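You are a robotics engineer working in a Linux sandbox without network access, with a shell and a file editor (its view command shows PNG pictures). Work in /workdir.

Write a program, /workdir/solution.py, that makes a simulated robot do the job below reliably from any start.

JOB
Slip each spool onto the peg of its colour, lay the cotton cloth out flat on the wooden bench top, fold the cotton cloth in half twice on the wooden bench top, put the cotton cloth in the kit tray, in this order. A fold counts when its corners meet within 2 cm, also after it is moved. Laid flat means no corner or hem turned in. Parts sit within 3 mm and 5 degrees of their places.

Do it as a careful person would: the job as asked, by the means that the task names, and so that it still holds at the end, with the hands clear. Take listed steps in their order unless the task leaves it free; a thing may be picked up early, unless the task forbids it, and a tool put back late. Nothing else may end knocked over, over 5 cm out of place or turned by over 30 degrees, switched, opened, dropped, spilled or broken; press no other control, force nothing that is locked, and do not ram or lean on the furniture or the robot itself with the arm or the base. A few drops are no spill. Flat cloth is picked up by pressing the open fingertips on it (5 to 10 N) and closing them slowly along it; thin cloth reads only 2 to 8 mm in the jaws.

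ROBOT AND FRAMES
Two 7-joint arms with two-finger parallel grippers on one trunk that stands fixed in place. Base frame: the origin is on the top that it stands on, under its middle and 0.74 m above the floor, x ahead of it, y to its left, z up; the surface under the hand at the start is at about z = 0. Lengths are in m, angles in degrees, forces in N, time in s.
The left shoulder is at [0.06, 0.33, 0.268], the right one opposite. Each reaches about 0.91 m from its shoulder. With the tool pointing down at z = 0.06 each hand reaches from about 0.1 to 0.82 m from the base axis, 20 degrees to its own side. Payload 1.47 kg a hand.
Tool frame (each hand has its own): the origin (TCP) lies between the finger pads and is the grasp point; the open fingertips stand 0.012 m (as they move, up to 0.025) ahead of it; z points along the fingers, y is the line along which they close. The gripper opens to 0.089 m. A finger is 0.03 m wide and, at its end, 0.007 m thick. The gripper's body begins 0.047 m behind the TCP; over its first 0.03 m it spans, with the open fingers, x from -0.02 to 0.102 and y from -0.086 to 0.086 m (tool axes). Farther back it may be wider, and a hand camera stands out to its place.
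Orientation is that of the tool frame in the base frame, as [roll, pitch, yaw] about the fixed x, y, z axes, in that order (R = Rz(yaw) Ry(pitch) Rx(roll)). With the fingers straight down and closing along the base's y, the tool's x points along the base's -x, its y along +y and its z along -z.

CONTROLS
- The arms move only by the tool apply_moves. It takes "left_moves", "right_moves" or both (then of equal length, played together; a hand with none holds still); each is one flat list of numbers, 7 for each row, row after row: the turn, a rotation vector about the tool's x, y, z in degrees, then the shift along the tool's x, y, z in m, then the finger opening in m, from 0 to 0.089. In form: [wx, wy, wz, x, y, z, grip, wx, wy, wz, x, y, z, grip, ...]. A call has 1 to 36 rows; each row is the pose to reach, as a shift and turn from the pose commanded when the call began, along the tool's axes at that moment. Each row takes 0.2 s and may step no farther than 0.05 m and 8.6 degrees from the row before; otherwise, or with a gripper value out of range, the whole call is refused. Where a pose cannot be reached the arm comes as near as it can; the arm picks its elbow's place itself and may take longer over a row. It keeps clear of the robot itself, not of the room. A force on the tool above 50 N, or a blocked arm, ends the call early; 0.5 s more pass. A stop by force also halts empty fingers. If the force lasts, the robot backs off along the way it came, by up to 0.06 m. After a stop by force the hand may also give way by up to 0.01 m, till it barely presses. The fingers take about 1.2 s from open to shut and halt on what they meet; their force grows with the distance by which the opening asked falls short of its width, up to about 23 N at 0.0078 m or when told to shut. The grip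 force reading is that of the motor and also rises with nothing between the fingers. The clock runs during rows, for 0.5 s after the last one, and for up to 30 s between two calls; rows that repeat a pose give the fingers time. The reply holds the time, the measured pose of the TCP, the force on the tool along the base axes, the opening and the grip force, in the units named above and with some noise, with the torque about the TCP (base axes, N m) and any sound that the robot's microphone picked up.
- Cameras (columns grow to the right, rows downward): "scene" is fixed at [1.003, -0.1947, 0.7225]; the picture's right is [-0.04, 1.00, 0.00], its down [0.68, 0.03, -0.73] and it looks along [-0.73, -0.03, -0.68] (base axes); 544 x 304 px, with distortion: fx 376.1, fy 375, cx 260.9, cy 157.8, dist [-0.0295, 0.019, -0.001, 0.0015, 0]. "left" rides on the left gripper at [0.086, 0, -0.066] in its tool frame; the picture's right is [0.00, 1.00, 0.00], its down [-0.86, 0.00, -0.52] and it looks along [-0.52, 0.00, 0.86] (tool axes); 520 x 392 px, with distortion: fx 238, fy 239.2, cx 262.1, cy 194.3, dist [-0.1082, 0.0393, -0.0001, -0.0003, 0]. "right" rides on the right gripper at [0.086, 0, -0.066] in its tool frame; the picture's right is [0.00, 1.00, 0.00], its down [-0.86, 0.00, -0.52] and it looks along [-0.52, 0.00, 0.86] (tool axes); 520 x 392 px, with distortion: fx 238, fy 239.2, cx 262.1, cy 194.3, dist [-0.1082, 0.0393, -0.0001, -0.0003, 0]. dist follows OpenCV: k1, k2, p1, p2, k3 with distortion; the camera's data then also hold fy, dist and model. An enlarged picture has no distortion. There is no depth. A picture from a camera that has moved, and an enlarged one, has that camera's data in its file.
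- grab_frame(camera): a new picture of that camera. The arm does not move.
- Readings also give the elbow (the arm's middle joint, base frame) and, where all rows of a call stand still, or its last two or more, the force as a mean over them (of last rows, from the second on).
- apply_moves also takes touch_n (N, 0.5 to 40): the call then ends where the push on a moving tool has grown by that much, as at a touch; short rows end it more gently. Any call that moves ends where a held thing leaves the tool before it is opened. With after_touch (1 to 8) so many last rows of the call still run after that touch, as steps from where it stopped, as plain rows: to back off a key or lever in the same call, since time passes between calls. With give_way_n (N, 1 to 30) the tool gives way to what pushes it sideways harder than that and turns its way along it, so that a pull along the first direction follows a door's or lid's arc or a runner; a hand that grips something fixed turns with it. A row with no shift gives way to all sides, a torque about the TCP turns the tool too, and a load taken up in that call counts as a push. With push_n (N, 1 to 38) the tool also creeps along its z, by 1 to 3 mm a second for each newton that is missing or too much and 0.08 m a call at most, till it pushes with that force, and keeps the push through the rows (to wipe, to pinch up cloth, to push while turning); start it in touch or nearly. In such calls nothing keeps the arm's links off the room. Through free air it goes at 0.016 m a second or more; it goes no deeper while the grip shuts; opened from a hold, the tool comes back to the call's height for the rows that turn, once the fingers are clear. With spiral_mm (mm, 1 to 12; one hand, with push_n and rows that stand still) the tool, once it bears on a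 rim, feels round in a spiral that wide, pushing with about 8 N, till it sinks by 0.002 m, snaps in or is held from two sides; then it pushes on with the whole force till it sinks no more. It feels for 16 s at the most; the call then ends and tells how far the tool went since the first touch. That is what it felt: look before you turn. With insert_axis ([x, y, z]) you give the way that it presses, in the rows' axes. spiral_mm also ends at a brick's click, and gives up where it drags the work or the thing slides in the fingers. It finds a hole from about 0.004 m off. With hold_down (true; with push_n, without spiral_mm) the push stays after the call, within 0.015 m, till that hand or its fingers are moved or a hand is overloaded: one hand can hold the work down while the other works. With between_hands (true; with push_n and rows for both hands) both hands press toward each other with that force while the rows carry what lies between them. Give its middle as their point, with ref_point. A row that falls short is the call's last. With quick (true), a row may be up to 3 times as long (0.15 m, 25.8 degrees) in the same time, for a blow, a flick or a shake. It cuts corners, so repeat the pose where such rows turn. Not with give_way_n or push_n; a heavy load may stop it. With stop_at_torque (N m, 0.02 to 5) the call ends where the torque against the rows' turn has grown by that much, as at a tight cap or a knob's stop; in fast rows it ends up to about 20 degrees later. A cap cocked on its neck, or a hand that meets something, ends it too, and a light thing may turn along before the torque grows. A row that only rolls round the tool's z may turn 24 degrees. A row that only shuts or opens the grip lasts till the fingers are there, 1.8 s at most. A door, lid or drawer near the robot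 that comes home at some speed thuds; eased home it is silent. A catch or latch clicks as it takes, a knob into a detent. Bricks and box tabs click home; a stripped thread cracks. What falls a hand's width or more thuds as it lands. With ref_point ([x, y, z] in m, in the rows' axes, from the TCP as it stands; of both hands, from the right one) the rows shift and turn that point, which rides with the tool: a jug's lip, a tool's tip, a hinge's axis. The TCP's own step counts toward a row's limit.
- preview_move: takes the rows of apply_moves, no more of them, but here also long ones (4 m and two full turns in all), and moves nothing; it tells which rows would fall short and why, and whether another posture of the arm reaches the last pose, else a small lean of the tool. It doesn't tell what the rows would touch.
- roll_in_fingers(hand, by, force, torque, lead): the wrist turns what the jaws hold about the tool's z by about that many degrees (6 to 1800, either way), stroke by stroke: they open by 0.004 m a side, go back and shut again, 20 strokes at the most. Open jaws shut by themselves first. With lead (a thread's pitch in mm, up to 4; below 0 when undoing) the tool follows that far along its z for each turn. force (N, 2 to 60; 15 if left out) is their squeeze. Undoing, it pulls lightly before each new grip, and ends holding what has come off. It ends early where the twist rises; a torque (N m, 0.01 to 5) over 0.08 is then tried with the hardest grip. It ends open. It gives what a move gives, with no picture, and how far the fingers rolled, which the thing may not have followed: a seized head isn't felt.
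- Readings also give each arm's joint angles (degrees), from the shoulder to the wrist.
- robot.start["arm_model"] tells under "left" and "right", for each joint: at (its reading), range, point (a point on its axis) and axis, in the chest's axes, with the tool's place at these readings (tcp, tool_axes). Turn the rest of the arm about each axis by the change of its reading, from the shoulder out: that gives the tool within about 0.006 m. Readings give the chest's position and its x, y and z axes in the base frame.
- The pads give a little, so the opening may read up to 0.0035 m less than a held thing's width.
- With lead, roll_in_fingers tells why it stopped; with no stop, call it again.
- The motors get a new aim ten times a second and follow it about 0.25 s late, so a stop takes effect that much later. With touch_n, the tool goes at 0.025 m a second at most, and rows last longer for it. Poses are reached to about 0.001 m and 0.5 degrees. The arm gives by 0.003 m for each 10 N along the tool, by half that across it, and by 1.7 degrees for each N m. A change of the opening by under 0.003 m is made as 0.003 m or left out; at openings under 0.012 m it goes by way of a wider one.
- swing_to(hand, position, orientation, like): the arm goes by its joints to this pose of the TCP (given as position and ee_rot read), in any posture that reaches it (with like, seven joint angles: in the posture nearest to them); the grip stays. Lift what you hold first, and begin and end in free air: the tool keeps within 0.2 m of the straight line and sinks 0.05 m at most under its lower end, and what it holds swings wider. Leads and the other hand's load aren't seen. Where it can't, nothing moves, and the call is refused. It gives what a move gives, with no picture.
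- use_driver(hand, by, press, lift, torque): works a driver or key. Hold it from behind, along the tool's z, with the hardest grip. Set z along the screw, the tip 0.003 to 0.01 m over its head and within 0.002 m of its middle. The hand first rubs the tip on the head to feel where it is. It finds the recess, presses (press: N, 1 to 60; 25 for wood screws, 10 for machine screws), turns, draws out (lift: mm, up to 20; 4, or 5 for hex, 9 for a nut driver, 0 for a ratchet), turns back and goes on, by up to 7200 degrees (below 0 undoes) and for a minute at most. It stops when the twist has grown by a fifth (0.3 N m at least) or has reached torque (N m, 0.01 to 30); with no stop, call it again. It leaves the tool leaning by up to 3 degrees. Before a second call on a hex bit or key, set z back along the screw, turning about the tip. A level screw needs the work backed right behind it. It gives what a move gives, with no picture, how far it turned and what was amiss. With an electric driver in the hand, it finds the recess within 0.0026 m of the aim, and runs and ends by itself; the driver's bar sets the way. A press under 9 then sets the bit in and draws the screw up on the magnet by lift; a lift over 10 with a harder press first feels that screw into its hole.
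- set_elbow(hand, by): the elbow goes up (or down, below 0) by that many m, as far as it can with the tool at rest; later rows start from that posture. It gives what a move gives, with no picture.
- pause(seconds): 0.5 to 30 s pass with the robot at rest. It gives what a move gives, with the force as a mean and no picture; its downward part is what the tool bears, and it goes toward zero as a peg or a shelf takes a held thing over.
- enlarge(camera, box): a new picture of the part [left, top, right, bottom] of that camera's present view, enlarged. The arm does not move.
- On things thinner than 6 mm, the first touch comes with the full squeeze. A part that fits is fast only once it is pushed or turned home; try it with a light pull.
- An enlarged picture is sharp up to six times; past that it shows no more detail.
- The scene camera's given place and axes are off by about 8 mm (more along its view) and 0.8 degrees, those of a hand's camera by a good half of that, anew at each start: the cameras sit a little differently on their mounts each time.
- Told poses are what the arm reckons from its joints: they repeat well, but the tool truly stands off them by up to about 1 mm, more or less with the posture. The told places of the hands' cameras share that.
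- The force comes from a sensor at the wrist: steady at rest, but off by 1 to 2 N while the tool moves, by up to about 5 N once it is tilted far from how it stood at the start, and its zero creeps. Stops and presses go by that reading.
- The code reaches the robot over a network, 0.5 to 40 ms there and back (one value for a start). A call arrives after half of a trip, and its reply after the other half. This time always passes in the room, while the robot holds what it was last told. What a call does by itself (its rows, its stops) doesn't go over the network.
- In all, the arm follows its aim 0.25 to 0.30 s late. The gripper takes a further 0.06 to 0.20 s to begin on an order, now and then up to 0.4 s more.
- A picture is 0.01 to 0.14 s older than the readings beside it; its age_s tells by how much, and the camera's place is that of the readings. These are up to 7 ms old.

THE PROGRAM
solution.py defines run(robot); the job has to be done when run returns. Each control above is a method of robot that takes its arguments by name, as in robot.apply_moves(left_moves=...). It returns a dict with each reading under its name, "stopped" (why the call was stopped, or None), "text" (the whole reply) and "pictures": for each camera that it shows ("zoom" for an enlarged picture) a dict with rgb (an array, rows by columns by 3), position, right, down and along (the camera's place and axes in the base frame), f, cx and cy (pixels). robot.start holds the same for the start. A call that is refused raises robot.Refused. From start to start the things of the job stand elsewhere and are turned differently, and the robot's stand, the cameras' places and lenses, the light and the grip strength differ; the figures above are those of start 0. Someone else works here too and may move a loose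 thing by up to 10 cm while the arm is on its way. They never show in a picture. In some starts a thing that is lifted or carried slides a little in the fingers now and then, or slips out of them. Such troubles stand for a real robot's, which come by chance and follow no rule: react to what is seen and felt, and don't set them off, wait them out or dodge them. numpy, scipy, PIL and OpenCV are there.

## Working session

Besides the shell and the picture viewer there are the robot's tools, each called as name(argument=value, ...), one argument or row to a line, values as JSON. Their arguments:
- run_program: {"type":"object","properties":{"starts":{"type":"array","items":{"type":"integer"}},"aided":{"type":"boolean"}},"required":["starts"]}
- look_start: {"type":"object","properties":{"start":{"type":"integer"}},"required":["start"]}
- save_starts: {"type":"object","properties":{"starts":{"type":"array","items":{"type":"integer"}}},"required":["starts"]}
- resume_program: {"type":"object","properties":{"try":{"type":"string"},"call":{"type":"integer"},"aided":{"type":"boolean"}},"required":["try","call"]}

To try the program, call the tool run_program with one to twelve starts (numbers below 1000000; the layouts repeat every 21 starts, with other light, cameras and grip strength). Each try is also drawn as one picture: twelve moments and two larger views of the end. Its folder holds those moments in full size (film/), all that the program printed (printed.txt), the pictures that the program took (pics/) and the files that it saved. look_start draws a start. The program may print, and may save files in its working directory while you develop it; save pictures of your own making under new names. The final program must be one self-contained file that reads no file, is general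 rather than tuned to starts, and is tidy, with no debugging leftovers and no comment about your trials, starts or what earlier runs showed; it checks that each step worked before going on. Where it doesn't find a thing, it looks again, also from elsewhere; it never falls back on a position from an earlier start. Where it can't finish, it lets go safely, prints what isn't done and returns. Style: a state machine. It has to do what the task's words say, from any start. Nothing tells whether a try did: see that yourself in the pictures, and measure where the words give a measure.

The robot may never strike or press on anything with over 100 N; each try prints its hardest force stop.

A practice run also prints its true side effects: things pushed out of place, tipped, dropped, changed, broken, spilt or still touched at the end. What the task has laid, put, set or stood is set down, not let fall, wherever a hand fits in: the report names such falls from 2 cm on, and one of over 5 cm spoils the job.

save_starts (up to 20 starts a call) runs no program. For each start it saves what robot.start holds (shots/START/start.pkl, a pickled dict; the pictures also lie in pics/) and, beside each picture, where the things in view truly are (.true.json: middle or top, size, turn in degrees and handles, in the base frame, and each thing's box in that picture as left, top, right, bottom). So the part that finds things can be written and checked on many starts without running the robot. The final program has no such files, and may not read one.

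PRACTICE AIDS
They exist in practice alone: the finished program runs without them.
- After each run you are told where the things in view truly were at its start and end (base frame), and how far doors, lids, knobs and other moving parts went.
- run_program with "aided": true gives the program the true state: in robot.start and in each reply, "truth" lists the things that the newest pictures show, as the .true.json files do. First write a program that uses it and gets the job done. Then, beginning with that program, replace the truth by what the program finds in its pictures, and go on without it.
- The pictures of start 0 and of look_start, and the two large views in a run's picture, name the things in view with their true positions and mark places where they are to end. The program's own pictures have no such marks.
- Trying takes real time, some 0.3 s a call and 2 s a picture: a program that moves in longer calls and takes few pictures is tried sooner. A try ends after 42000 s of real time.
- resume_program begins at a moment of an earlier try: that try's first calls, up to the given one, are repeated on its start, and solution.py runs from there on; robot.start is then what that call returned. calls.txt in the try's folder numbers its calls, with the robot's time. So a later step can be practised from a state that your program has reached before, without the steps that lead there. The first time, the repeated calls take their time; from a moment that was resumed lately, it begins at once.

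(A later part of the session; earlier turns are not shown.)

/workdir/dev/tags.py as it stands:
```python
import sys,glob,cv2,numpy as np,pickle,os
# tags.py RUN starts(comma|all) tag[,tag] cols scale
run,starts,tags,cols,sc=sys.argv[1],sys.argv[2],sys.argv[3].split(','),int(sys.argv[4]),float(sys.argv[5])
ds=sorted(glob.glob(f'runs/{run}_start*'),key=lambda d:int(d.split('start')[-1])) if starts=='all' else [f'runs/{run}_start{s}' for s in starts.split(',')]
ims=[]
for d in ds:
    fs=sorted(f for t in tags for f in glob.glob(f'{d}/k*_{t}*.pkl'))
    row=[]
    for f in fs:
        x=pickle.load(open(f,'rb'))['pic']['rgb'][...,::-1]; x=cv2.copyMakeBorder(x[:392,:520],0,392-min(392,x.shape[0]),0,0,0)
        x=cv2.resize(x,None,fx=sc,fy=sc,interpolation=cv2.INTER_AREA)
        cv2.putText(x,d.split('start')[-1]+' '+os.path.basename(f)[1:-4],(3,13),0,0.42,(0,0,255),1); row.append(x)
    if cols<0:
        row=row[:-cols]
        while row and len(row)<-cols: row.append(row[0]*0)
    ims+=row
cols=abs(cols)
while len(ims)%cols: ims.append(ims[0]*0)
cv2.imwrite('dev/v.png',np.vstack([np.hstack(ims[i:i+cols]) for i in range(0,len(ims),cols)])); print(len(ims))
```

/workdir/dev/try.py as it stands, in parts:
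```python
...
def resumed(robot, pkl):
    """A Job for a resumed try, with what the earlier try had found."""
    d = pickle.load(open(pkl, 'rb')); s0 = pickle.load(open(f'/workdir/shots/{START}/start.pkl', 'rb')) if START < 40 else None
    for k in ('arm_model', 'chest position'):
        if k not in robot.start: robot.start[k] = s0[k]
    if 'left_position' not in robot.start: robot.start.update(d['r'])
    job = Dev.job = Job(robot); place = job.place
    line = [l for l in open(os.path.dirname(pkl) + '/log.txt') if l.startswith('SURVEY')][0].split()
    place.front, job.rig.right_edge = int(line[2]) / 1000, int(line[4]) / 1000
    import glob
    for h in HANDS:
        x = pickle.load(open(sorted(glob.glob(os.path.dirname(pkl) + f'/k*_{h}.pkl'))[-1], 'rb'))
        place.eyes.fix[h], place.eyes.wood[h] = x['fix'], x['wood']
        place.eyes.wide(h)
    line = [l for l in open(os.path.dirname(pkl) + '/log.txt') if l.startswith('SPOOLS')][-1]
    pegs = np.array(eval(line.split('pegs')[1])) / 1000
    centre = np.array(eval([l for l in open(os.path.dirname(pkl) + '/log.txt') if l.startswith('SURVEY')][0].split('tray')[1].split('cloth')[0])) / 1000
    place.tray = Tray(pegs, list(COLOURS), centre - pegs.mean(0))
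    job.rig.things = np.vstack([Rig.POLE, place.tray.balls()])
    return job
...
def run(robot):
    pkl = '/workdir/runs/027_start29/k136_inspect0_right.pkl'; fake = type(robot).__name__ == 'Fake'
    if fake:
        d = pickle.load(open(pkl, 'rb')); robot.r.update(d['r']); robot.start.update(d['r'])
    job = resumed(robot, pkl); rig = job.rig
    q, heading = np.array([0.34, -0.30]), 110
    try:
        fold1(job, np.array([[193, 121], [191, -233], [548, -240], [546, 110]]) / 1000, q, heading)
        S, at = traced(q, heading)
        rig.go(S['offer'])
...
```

View /workdir/dev/v.png

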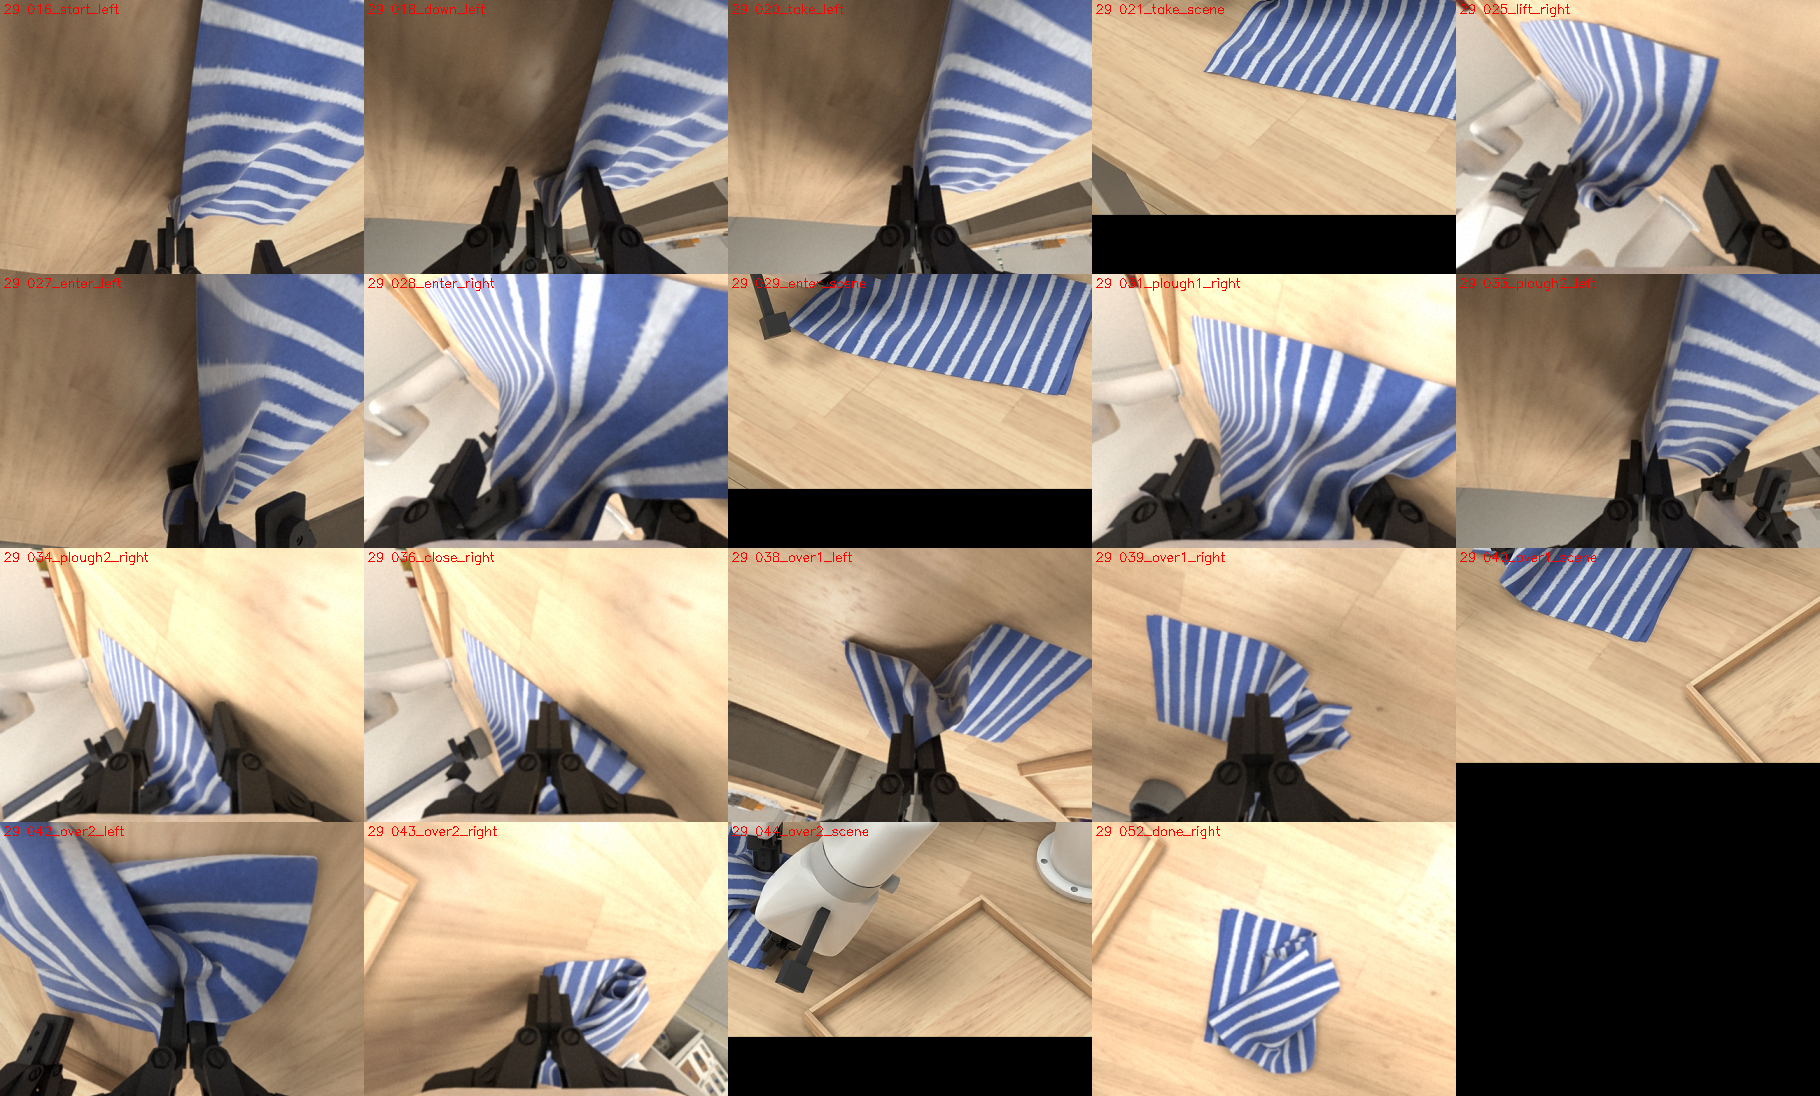

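```bash
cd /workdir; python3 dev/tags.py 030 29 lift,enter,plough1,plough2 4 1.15
```

```text
8
```

View /workdir/dev/v.png

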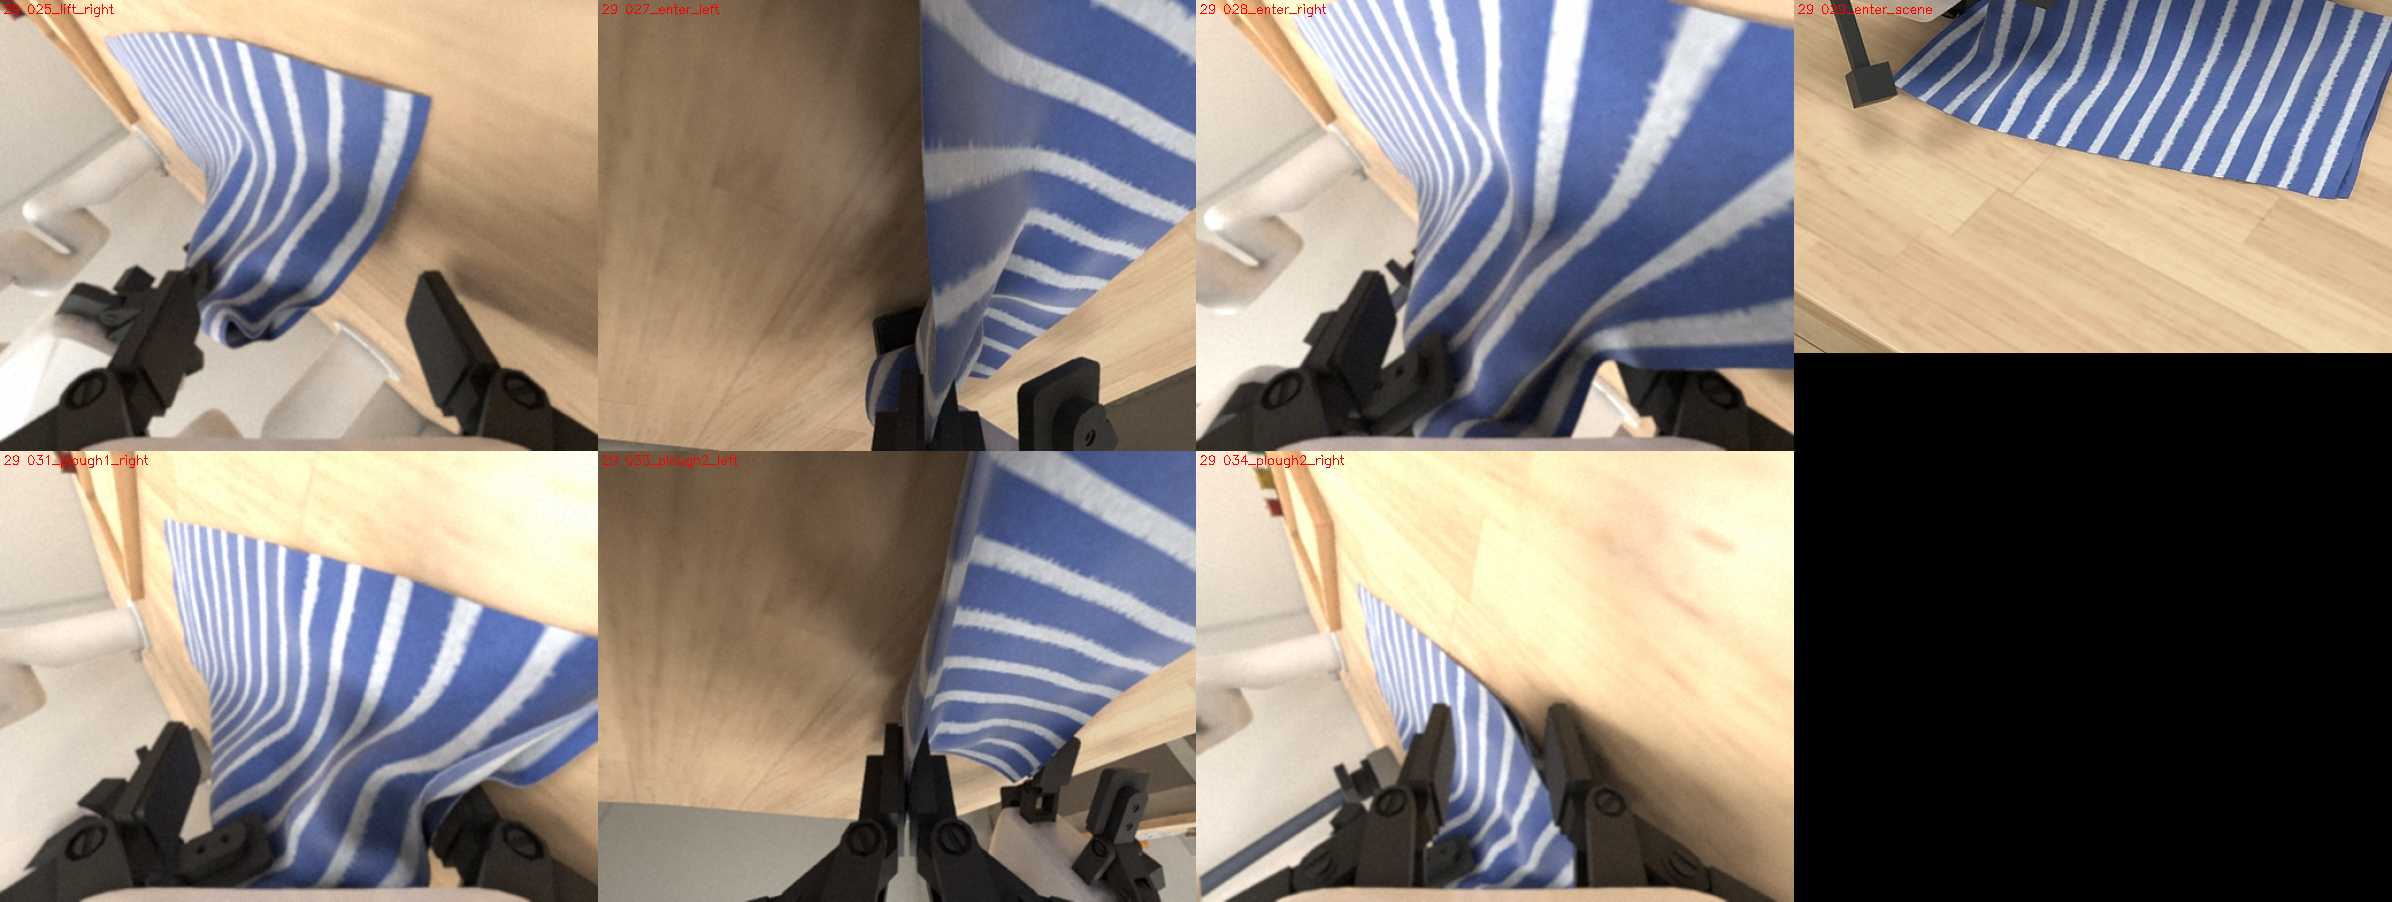

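```bash
cd /workdir; cat src/h_folds.py; grep -H -E "^(TRUE inspect[12]|SECOND|GATHER|FIRST|STOW)" runs/027_start*/log.txt | sed 's/runs\/027_//; s/\/log.txt//' | cut -c1-220
```

```text
def square_to(lead, heading):
    """Of the two headings square to `lead`, the one nearer to `heading`."""
    return heading + wrap(2 * (lead + 90 - heading)) / 2


class Folding:
    """Folds the cloth by pinching it up along its middle line and drawing the hanging halves onto the bench, crease first.

    For the second fold the hands stand back to back: the left one near the first crease, the right one near the open hems.
    A profile lists the distance still to go, the height and the share of the final lean.
    """
    FIRST = [(0.235, 0.195, 0), (0.145, 0.168, 0), (0.085, 0.125, 0.3), (0.015, 0.048, 1), (0, 0.028, 1)]
    SECOND = [(0.285, 0.195, 0), (0.15, 0.156, 0), (0.1, 0.132, 0.15), (0.045, 0.085, 0.6), (0.015, 0.051, 1), (0, 0.031, 1)]
    FROM_HEMS = dict(left=0.137, right=0.024)
    SPLAY = dict(left=11, right=3)
    BACK_TO_BACK = dict(left=180, right=0)
    ALL_LAYERS = (0.0028, 0.009)

    def __init__(self, rig, place, fingers):
        self.rig, self.place, self.fingers = rig, place, fingers
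        self.lead = self.across = self.crest = self.closed_corner = None

    @staticmethod
    def lay_path(middle, heading, span, yaws, end, lead, profile, lean, splay=None):
        """One stage that lifts the cloth and turns it square to `lead`, and one that lays it down."""
        t, turned = towards(lead), square_to(lead, heading)
        start, top = end - profile[0][0] * t, profile[0][1] + 0.015
        carry = [abreast(middle + (start - middle) * share ** 2, heading + (turned - heading) * share, span, top, yaws,
                         splay=splay, grip=0.0, step=0.028, ease=not splay) for share in np.linspace(0, 1, 2 + int(abs(turned - heading) / 15))]
        lay = [abreast(end - s * t, turned, span, z, yaws, -lean * share * t, splay, step=0.022, ease=not splay and not share, rows=1 if k else 5)
               for k, (s, z, share) in enumerate(profile)]
        return in_turn(*carry), in_turn(*lay)

    def first(self, cloth, corners):
        """Folds the flat cloth across its stripes."""
        rig, fingers = self.rig, self.fingers
        run = cloth.stripes(cloth.centre, 0.12)[0]
        middles = (corners + np.roll(corners, 1, axis=0)) / 2
        right, left = sorted(max((middles[::2], middles[1::2]), key=lambda ends: abs((ends[0] - ends[1]) @ perp(run))), key=lambda end: end[1])
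        across, middle, span = unit(left - right), (left + right) / 2, dist(left, right) - 0.032
        heading = bearing(across)
        stances = fingers.stances({h: fingers.grips(h, middle + SIDE[h] * across * span / 2, heading + 90, 0.045) for h in HANDS})
        for centre, lead, lean, ways in ((*station, lean, ways) for station in self.first_stations(heading) for lean in (20, 10) for ways in stances):
            t, yaws = towards(lead), {h: ways[h]['yaw'] - heading for h in HANDS}
            carry, lay = self.lay_path(middle, heading, span - 0.003, yaws, centre + t * SIZE / 4, lead, self.FIRST, lean)
            off = both(dict(grip=0.02), dict(by=[*(0.035 * t), 0.008], rows=3), dict(z=0.12, lean=(0, 0), ease=True))
            if rig.reach(fingers.hover(ways), fingers.descent(ways), carry, lay, off):
                break
        else:
            raise Trouble('no way to make the first fold')
        self.crest = stripe_crest(cloth.view, middle, across)
        fingers.pinch(ways, {h: -0.004 * SIDE[h] * across for h in HANDS})
        rig.go(carry)
        fingers.check_hold()
        rig.go(lay)
        rig.move(off)
        self.place.cloth_at, self.lead, self.across = centre, t, towards(square_to(lead, heading))

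    def first_stations(self, heading):
        """Places and headings for the halved cloth from which the second fold can be made, even if it lies a little off."""
        def cost(centres, lead):
            t, across = towards(lead), towards(square_to(lead, heading))
            strain = sum(self.place.strain(h, centres + s * t + SIDE[h] * 0.16 * across, 0.27) for h in HANDS for s in (-0.147, 0.089))
            return strain + sum(self.place.strain(h, centres, 0.46, 0.6) for h in HANDS) + 0.002 * abs(lead - 68)

        def workable(centre, lead):
            ways = self.astride(centre - towards(lead) * (SIZE / 4 + 0.01), lead - 4)
            state = self.rig.stance(self.hover(ways))
            return state and any(self.rig.can(*stages, state=state) for _, stages in self.second_plans(ways, state))

        stations = self.place.stations(-0.165, 0.1, 0.185, range(44, 117, 8), cost)
        return (station for station in stations if workable(*station))

    def astride(self, hem, heading):
        """Waypoints for the open fingers on the line that runs from this point of the open hems to the crease."""
        return {h: dict(tip=[*(hem + self.FROM_HEMS[h] * towards(heading)), 0.006], yaw=heading + self.BACK_TO_BACK[h],
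                        lean=-SIDE[h] * self.SPLAY[h] * towards(heading), grip=OPEN) for h in HANDS}

    @staticmethod
    def hover(ways):
        return {h: dict(way, tip=[*(way['tip'][:2] - 0.015 * towards(way['yaw'])), 0.075], lean=way['lean'] + 2 * towards(way['yaw']))
                for h, way in ways.items()}

    def second_stages(self, ways, centre, lead, lean):
        """The stages of the second fold: down, lift, lay, off."""
        left, right = (np.array(ways[h]['tip'][:2]) - 0.0245 * np.radians(ways[h]['lean']) for h in HANDS)
        heading = bearing(left - right)
        across = towards(square_to(lead, heading))
        carry, lay = self.lay_path((left + right) / 2, heading, dist(left, right) - 0.001, self.BACK_TO_BACK,
                                   centre + 0.08 * towards(lead) - 0.009 * across, lead, self.SECOND, lean, self.SPLAY)
        off = {h: [dict(grip=0.028), dict(by=-0.04 * tool_axes(0, *lay[h][-1]['lean'])[:, 2], rows=3),
                   dict(by=[*(0.02 * SIDE[h] * across), 0], z=0.12, lean=-SIDE[h] * self.SPLAY[h] * across)] for h in HANDS}
        return Fingers.descent(ways), carry, lay, off

    def second_plans(self, ways, state):
        """Places, headings and leans with which to lay the packet, each with its stages."""
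        def cost(centres, lead):
            start, end = centres - 0.205 * towards(lead), centres + 0.08 * towards(lead)
            strain = sum(self.place.strain(h, start, 0.42, 0.7) + self.place.strain(h, end, 0.36, 0.68) for h in HANDS)
            return strain + 0.002 * min(abs(lead - 177), abs(lead + 10) + 20) + 0.05 * np.linalg.norm(centres - self.place.tray.bay, axis=1)

        if self.rig.can(Fingers.descent(ways), both(dict(z=0.21)), state=state):
            stations = self.place.stations(-0.2, 0.1, 0.1, [*range(161, 202, 8), -20, -10], cost)
            for lean, (centre, lead) in itertools.product((10, 0), stations[:14]):
                yield (centre, lead, lean), self.second_stages(ways, centre, lead, lean)

    def second(self, corners):
        """Folds the halved cloth along its middle stripe."""
        rig = self.rig
        middles = sorted((corners + np.roll(corners, 1, axis=0)) / 2, key=lambda middle: middle @ self.lead)
        axis = unit(middles[-1] - middles[0])
        across = perp(axis) * np.sign(perp(axis) @ self.across)
        ways = self.astride(middles[0], bearing(axis))
        state = rig.stance(self.hover(ways))
        plan = state and next((plan for plan, stages in self.second_plans(ways, state) if rig.reach(self.hover(ways), *stages)), None)
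        if not plan:
            raise Trouble('no way to make the second fold')
        for hand, way in ways.items():
            spot = way['tip'][:2] + 0.01 * towards(way['yaw'])
            crest = stripe_crest(self.place.eyes.close(hand, spot, 0.05), spot, across)
            way['tip'] = np.add(way['tip'], [*(across * wrap((crest - self.crest) * 360 / STRIPE_PITCH) * STRIPE_PITCH / 360), 0])
        _, carry, lay, off = self.second_stages(ways, *plan)
        self.gather(ways)
        rig.go(carry)
        self.fingers.check_hold()
        rig.go(lay)
        self.place.cloth_at, self.lead = plan[0], towards(plan[1])
        self.closed_corner = unit(self.lead + unit(rig.position('left') - rig.position('right'))[:2])
        rig.move(off)

    def gather(self, ways):
        """Pinches both layers up: a wide stroke starts a wrinkle in the lower one, a narrow one raises it."""
        rig = self.rig

        def at(z, grip):
            return {h: at_height(way, z, grip=grip) for h, way in ways.items()}

        rig.go(in_turn(at(0.024, OPEN), at(0.012, OPEN), at(0.006, OPEN)))
        rig.move(both(dict(rows=6), dict(grip=0.067)), push_n=7)
        rig.move(in_turn(at(0.022, 0.085), at(0.026, 0.04), at(0.026, 0.04), at(0.014, 0.04), at(0.006, 0.04)))
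        rig.move(both(dict(rows=6), dict(grip=0.018)), push_n=7)
        rig.move({h: [dict(z=0.0045 - fingertips(np.r_[rig.pose(h)[:6], 0.0])[2], rows=2), dict(grip=0.0)] for h in HANDS})
        rig.move(both(dict(by=[0, 0, 0.012], grip=0.0, rows=2)))
        if not all(self.ALL_LAYERS[0] <= rig.width(h) <= self.ALL_LAYERS[1] for h in HANDS):
            rig.move(in_turn(at(0.008, 0.0), at(0.006, 0.02)))
            rig.move(both(dict(rows=3), dict(grip=0.07, rows=8)), push_n=7)
            raise Trouble('the fingers did not get both layers')


class Stowing:
    """Takes the folded cloth by its standing crease, near the closed corner, and draws it into the tray."""
    TRAIL, REACH = 0.16, 0.095

    def __init__(self, rig, place, fingers):
        self.rig, self.place, self.fingers = rig, place, fingers

    def trail(self, points, heading):
        """The hand's places along this path with the heading of the cloth that trails it, and the sharpest angle of pull."""
        track, sharpest = [], 0.0
            count = 1 + int(dist(a, b) / 0.03)
            sharpest = max(sharpest, abs(wrap(bearing(b - a) - heading)))
            for k in range(1, count + 1):
                heading += np.degrees(np.sin(np.radians(bearing(b - a) - heading)) * dist(a, b) / count / self.TRAIL)
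                track.append([*(a + (b - a) * k / count), heading])
        return np.array(track), sharpest

    def tracks(self, start, heading):
        """Tracks that leave the cloth in the middle of the large compartment, the best first, each with the height to draw it at."""
        tray, found = self.place.tray, []
        for approach, leg in itertools.product(range(-180, 180, 15), (0.12, 0.2)):
            final = approach
            for _ in range(4):
                goal = tray.bay + self.REACH * towards(final)
                track, sharpest = self.trail([start, goal - leg * towards(approach), goal], heading)
                final = track[-1, 2]
            middles = track[:, :2] - self.REACH * towards(track[:, 2]).T
            pegs = np.linalg.norm(middles[:, None] - list(tray.pegs.values()), axis=2).min()
            askew = abs((final - bearing(tray.along)) % 90 - 45)
            overhang = max(middles[:, 0].max() + 0.1 - self.place.front, 0)
            strain = self.place.strain('left', track[:, :2], 0.22, np.inf).max()
            if sharpest < 100:
                cost = (askew / 20) ** 2 + (sharpest / 60) ** 2 + 0.05 * len(track) + 15 * max(0.13 - pegs, 0) + 20 * (overhang + strain)
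                found.append((cost, track, 0.1 if pegs < 0.1 else 0.072))
        return [option[1:] for option in sorted(found, key=lambda option: option[0])]

    def stow(self, cloth, corners, closed_corner):
        """Returns the direction in which the closed corner then points."""
        rig = self.rig
        k = int(np.argmax(corners @ closed_corner))
        run = cloth.stripes(cloth.centre, 0.06)[0]
        crease, other = sorted((unit(corners[(k + step) % 4] - corners[k]) for step in (1, -1)), key=lambda edge: -abs(edge @ run))
        out = -perp(crease) * np.sign(perp(crease) @ other)
        heading, start = bearing(out - crease), corners[k] + 0.04 * crease - 0.008 * out
        slant = 0.45 * wrap(bearing(out) - heading)
        for (track, z), hand, flip in itertools.product(self.tracks(start, heading)[:14], HANDS, (0, 180)):
            grip = dict(p=[*start, 0.031], yaw=bearing(crease) + flip, lean=-10 * out + 3 * crease, grip=0.04)
            back = -tool_axes(grip['yaw'], *grip['lean'])[:, 2]
            descent = {hand: [dict(grip, by=0.03 * back), dict(grip, step=0.015)]}
            path = [dict(z=0.072, grip=0.0, step=0.02)]
            path += [dict(p=[x, y, z], yaw=grip['yaw'] + now - heading, lean=-22 * towards(now + slant), ease=True) for x, y, now in track]
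            path[-2]['p'][2] = 0.065
            path[-1] = dict(path[-1], tip=[*(track[-1, :2] - 0.01 * towards(track[-1, 2])), 0.012], step=0.015)
            del path[-1]['p']
            off = {hand: [dict(grip=0.03, rows=2), dict(by=[0, 0, 0.03], rows=2), dict(z=0.14, lean=(0, 0), ease=True)]}
            if self.place.alone(hand, dict(grip, by=0.08 * back), descent, {hand: path}, off):
                break
        else:
            raise Trouble('no way to draw the cloth into the tray')
        rig.go(descent)
        rig.move({hand: [dict(rows=1), dict(grip=0.0, z=0.029, rows=4), dict(rows=2)]})
        rig.move({hand: dict(by=[0, 0, 0.015], grip=0.0, rows=2)})
        if rig.width(hand) < 0.003:
            raise Trouble('the fingers did not get hold of the crease')
        rig.go({hand: path})
        rig.move(off)
        self.place.cloth_at = self.place.tray.bay
        return towards(track[-1, 2])
start13:FIRST ([390, -20], 68, (-2.2))
start13:TRUE inspect1 call 187 [[195, -24, 2], [522, -161, 4], [529, -162, 1], [200, -29, 1]] open 0.52 top 0.007 spread [8, 361]
start13:GATHER failed ({'left': [412.9, 32.4], 'right': [367.7, -71.1]}, [(0.0708, 1.6), (0.0704, 1.6)])
start13:SECOND failed ([395, -11], 68, False)
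start13:TRUE inspect1 call 208 [[206, -26, 1], [522, -152, 4], [536, -153, 1], [204, -24, 1]] open 0.5 top 0.019 spread [14, 356]
start13:FIRST ([390, -20], 68, (-4.1))
start13:TRUE inspect1 call 291 [[197, -29, 2], [524, -157, 5], [529, -162, 1], [197, -29, 1]] open 0.52 top 0.006 spread [8, 358]
start13:GATHER failed ({'left': [413.0, 31.8], 'right': [368.9, -72.3]}, [(0.0704, 1.5), (0.0704, 0.7)])
start13:SECOND failed ([396, -11], 68, False)
start13:TRUE inspect1 call 312 [[210, -42, 2], [527, -156, 5], [543, -160, 1], [211, -41, 1]] open 0.5 top 0.013 spread [17, 353]
start13:GATHER failed ({'left': [419.1, 28.9], 'right': [375.6, -75.6]}, [(0.0704, 1.2), (0.0704, 1.4)])
start13:SECOND failed ([405, -16], 68, False)
start13:TRUE inspect1 call 333 [[214, -39, 2], [529, -159, 5], [546, -164, 1], [215, -39, 1]] open 0.5 top 0.014 spread [18, 355]
start13:GATHER failed ({'left': [426.2, 26.9], 'right': [379.8, -76.5]}, [(0.0695, 0.4), (0.0695, 0.1)])
start13:SECOND failed ([410, -18], 68, False)
start13:TRUE inspect1 call 354 [[224, -44, 2], [529, -157, 5], [555, -160, 1], [223, -44, 1]] open 0.49 top 0.018 spread [26, 352]
start16:FIRST ([380, 0], 68, (-3.6))
start16:TRUE inspect1 call 151 [[181, -3, 3], [508, -140, 4], [513, -139, 1], [194, -7, 1]] open 0.51 top 0.005 spread [14, 359]
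start16:GATHER failed ({'left': [400.2, 52.9], 'right': [354.4, -50.4]}, [(0.0698, 0.1), (0.0706, 0.5)])
start16:SECOND failed ([381, 7], 68, False)
start16:TRUE inspect1 call 172 [[190, -10, 1], [501, -138, 4], [516, -136, 1], [198, -10, 1]] open 0.5 top 0.015 spread [15, 350]
start16:GATHER failed ({'left': [404.0, 53.1], 'right': [356.6, -49.7]}, [(0.0706, 1.6), (0.0706, 0.5)])
start16:SECOND failed ([386, 6], 68, False)
start16:TRUE inspect1 call 193 [[216, -39, 3], [490, -142, 4], [499, -142, 1], [212, -22, 1]] open 0.48 top 0.032 spread [18, 311]
start16:FIRST ([380, 0], 68, (-4.7))
start16:TRUE inspect1 call 244 [[182, -1, 1], [511, -139, 1], [511, -137, 2], [186, 0, 2]] open 0.51 top 0.01 spread [4, 357]
start16:GATHER ({'left': [400.5, 52.3], 'right': [355.3, -51.3]}, [(0.0035, 10.3), (0.0047, 19.1)])
start16:SECOND ([380, 40], 177, 132)
start16:TRUE inspect2 call 264 [[460, -27, 2], [461, -48, 1], [456, -51, 1], [454, -24, 1]] open 0.27 top 0.023 spread [7, 27]
start16:STOW (48, [447, 335], -109)
start16:TRUE inspect2 call 276 [[383, 243, 8], [370, 244, 8], [371, 248, 9], [383, 248, 7]] open 0.25 top 0.033 spread [5, 14]
start17:FIRST ([390, -10], 84, (-4.0))
start17:TRUE inspect1 call 201 [[205, -69, 3], [557, -108, 6], [562, -109, 1], [211, -71, 1]] open 0.51 top 0.006 spread [7, 359]
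start17:GATHER failed ({'left': [395.6, 44.2], 'right': [379.5, -67.7]}, [(0.0703, 1.4), (0.0703, 0.4)])
start17:SECOND failed ([391, -3], 84, False)
start17:TRUE inspect1 call 222 [[236, -88, 3], [558, -93, 4], [586, -72, 1], [231, -84, 1]] open 0.49 top 0.021 spread [35, 355]
start23:FIRST ([380, 0], 68, (-3.7))
start23:TRUE inspect1 call 181 [[193, -4, 14], [512, -137, 5], [514, -141, 1], [187, -6, 2]] open 0.51 top 0.014 spread [14, 354]
start23:GATHER ({'left': [400.4, 52.5], 'right': [359.4, -52.8]}, [(0.004, 28.5), (0.0068, 6.2)])
start23:SECOND ([380, 30], 177, 132)
start23:TRUE inspect2 call 201 [[444, -40, 1], [461, -36, 7], [464, -44, 1], [461, -43, 1]] open 0.24 top 0.029 spread [9, 20]
start23:STOW failed (False, [460, 351], -5)
start23:TRUE inspect2 call 215 [[445, -40, 1], [460, -34, 6], [464, -44, 1], [460, -43, 1]] open 0.24 top 0.03 spread [10, 19]
start23:STOW failed (False, [460, 351], -5)
start23:TRUE inspect2 call 229 [[445, -41, 1], [458, -36, 6], [464, -46, 1], [460, -44, 1]] open 0.24 top 0.028 spread [10, 20]
start23:STOW failed (False, [460, 351], -5)
start23:TRUE inspect2 call 243 [[445, -41, 1], [451, -33, 7], [464, -43, 2], [460, -44, 1]] open 0.24 top 0.028 spread [12, 19]
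start29:FIRST ([380, 0], 68, (-3.4))
start29:TRUE inspect1 call 147 [[182, -4, 2], [510, -140, 3], [518, -142, 1], [189, -8, 1]] open 0.52 top 0.005 spread [8, 363]
start29:GATHER failed ({'left': [400.2, 50.4], 'right': [354.4, -53.0]}, [(0.0707, 0.0), (0.0703, 1.1)])
start29:SECOND failed ([382, 6], 68, False)
start29:TRUE inspect1 call 168 [[188, -14, 1], [512, -117, 3], [525, -119, 1], [187, -8, 1]] open 0.5 top 0.016 spread [13, 356]
start7:FIRST ([380, -120], 68, (-3.1))
start7:TRUE inspect1 call 210 [[187, -127, 3], [515, -261, 2], [512, -254, 1], [188, -128, 2]] open 0.52 top 0.007 spread [8, 354]
start7:GATHER ({'left': [400.5, -69.0], 'right': [356.9, -173.2]}, [(0.0034, 28.1), (0.0061, 2.9)])
start7:SECOND ([400, -90], 177, 132)
start7:TRUE inspect2 call 230 [[464, -168, 1], [484, -166, 4], [482, -161, 2], [483, -165, 1]] open 0.24 top 0.033 spread [4, 20]
start7:STOW (82, [379, 195], -132)
start7:TRUE inspect2 call 242 [[346, 89, 7], [398, 92, 9], [399, 93, 8], [376, 81, 7]] open 0.27 top 0.041 spread [25, 53]
```

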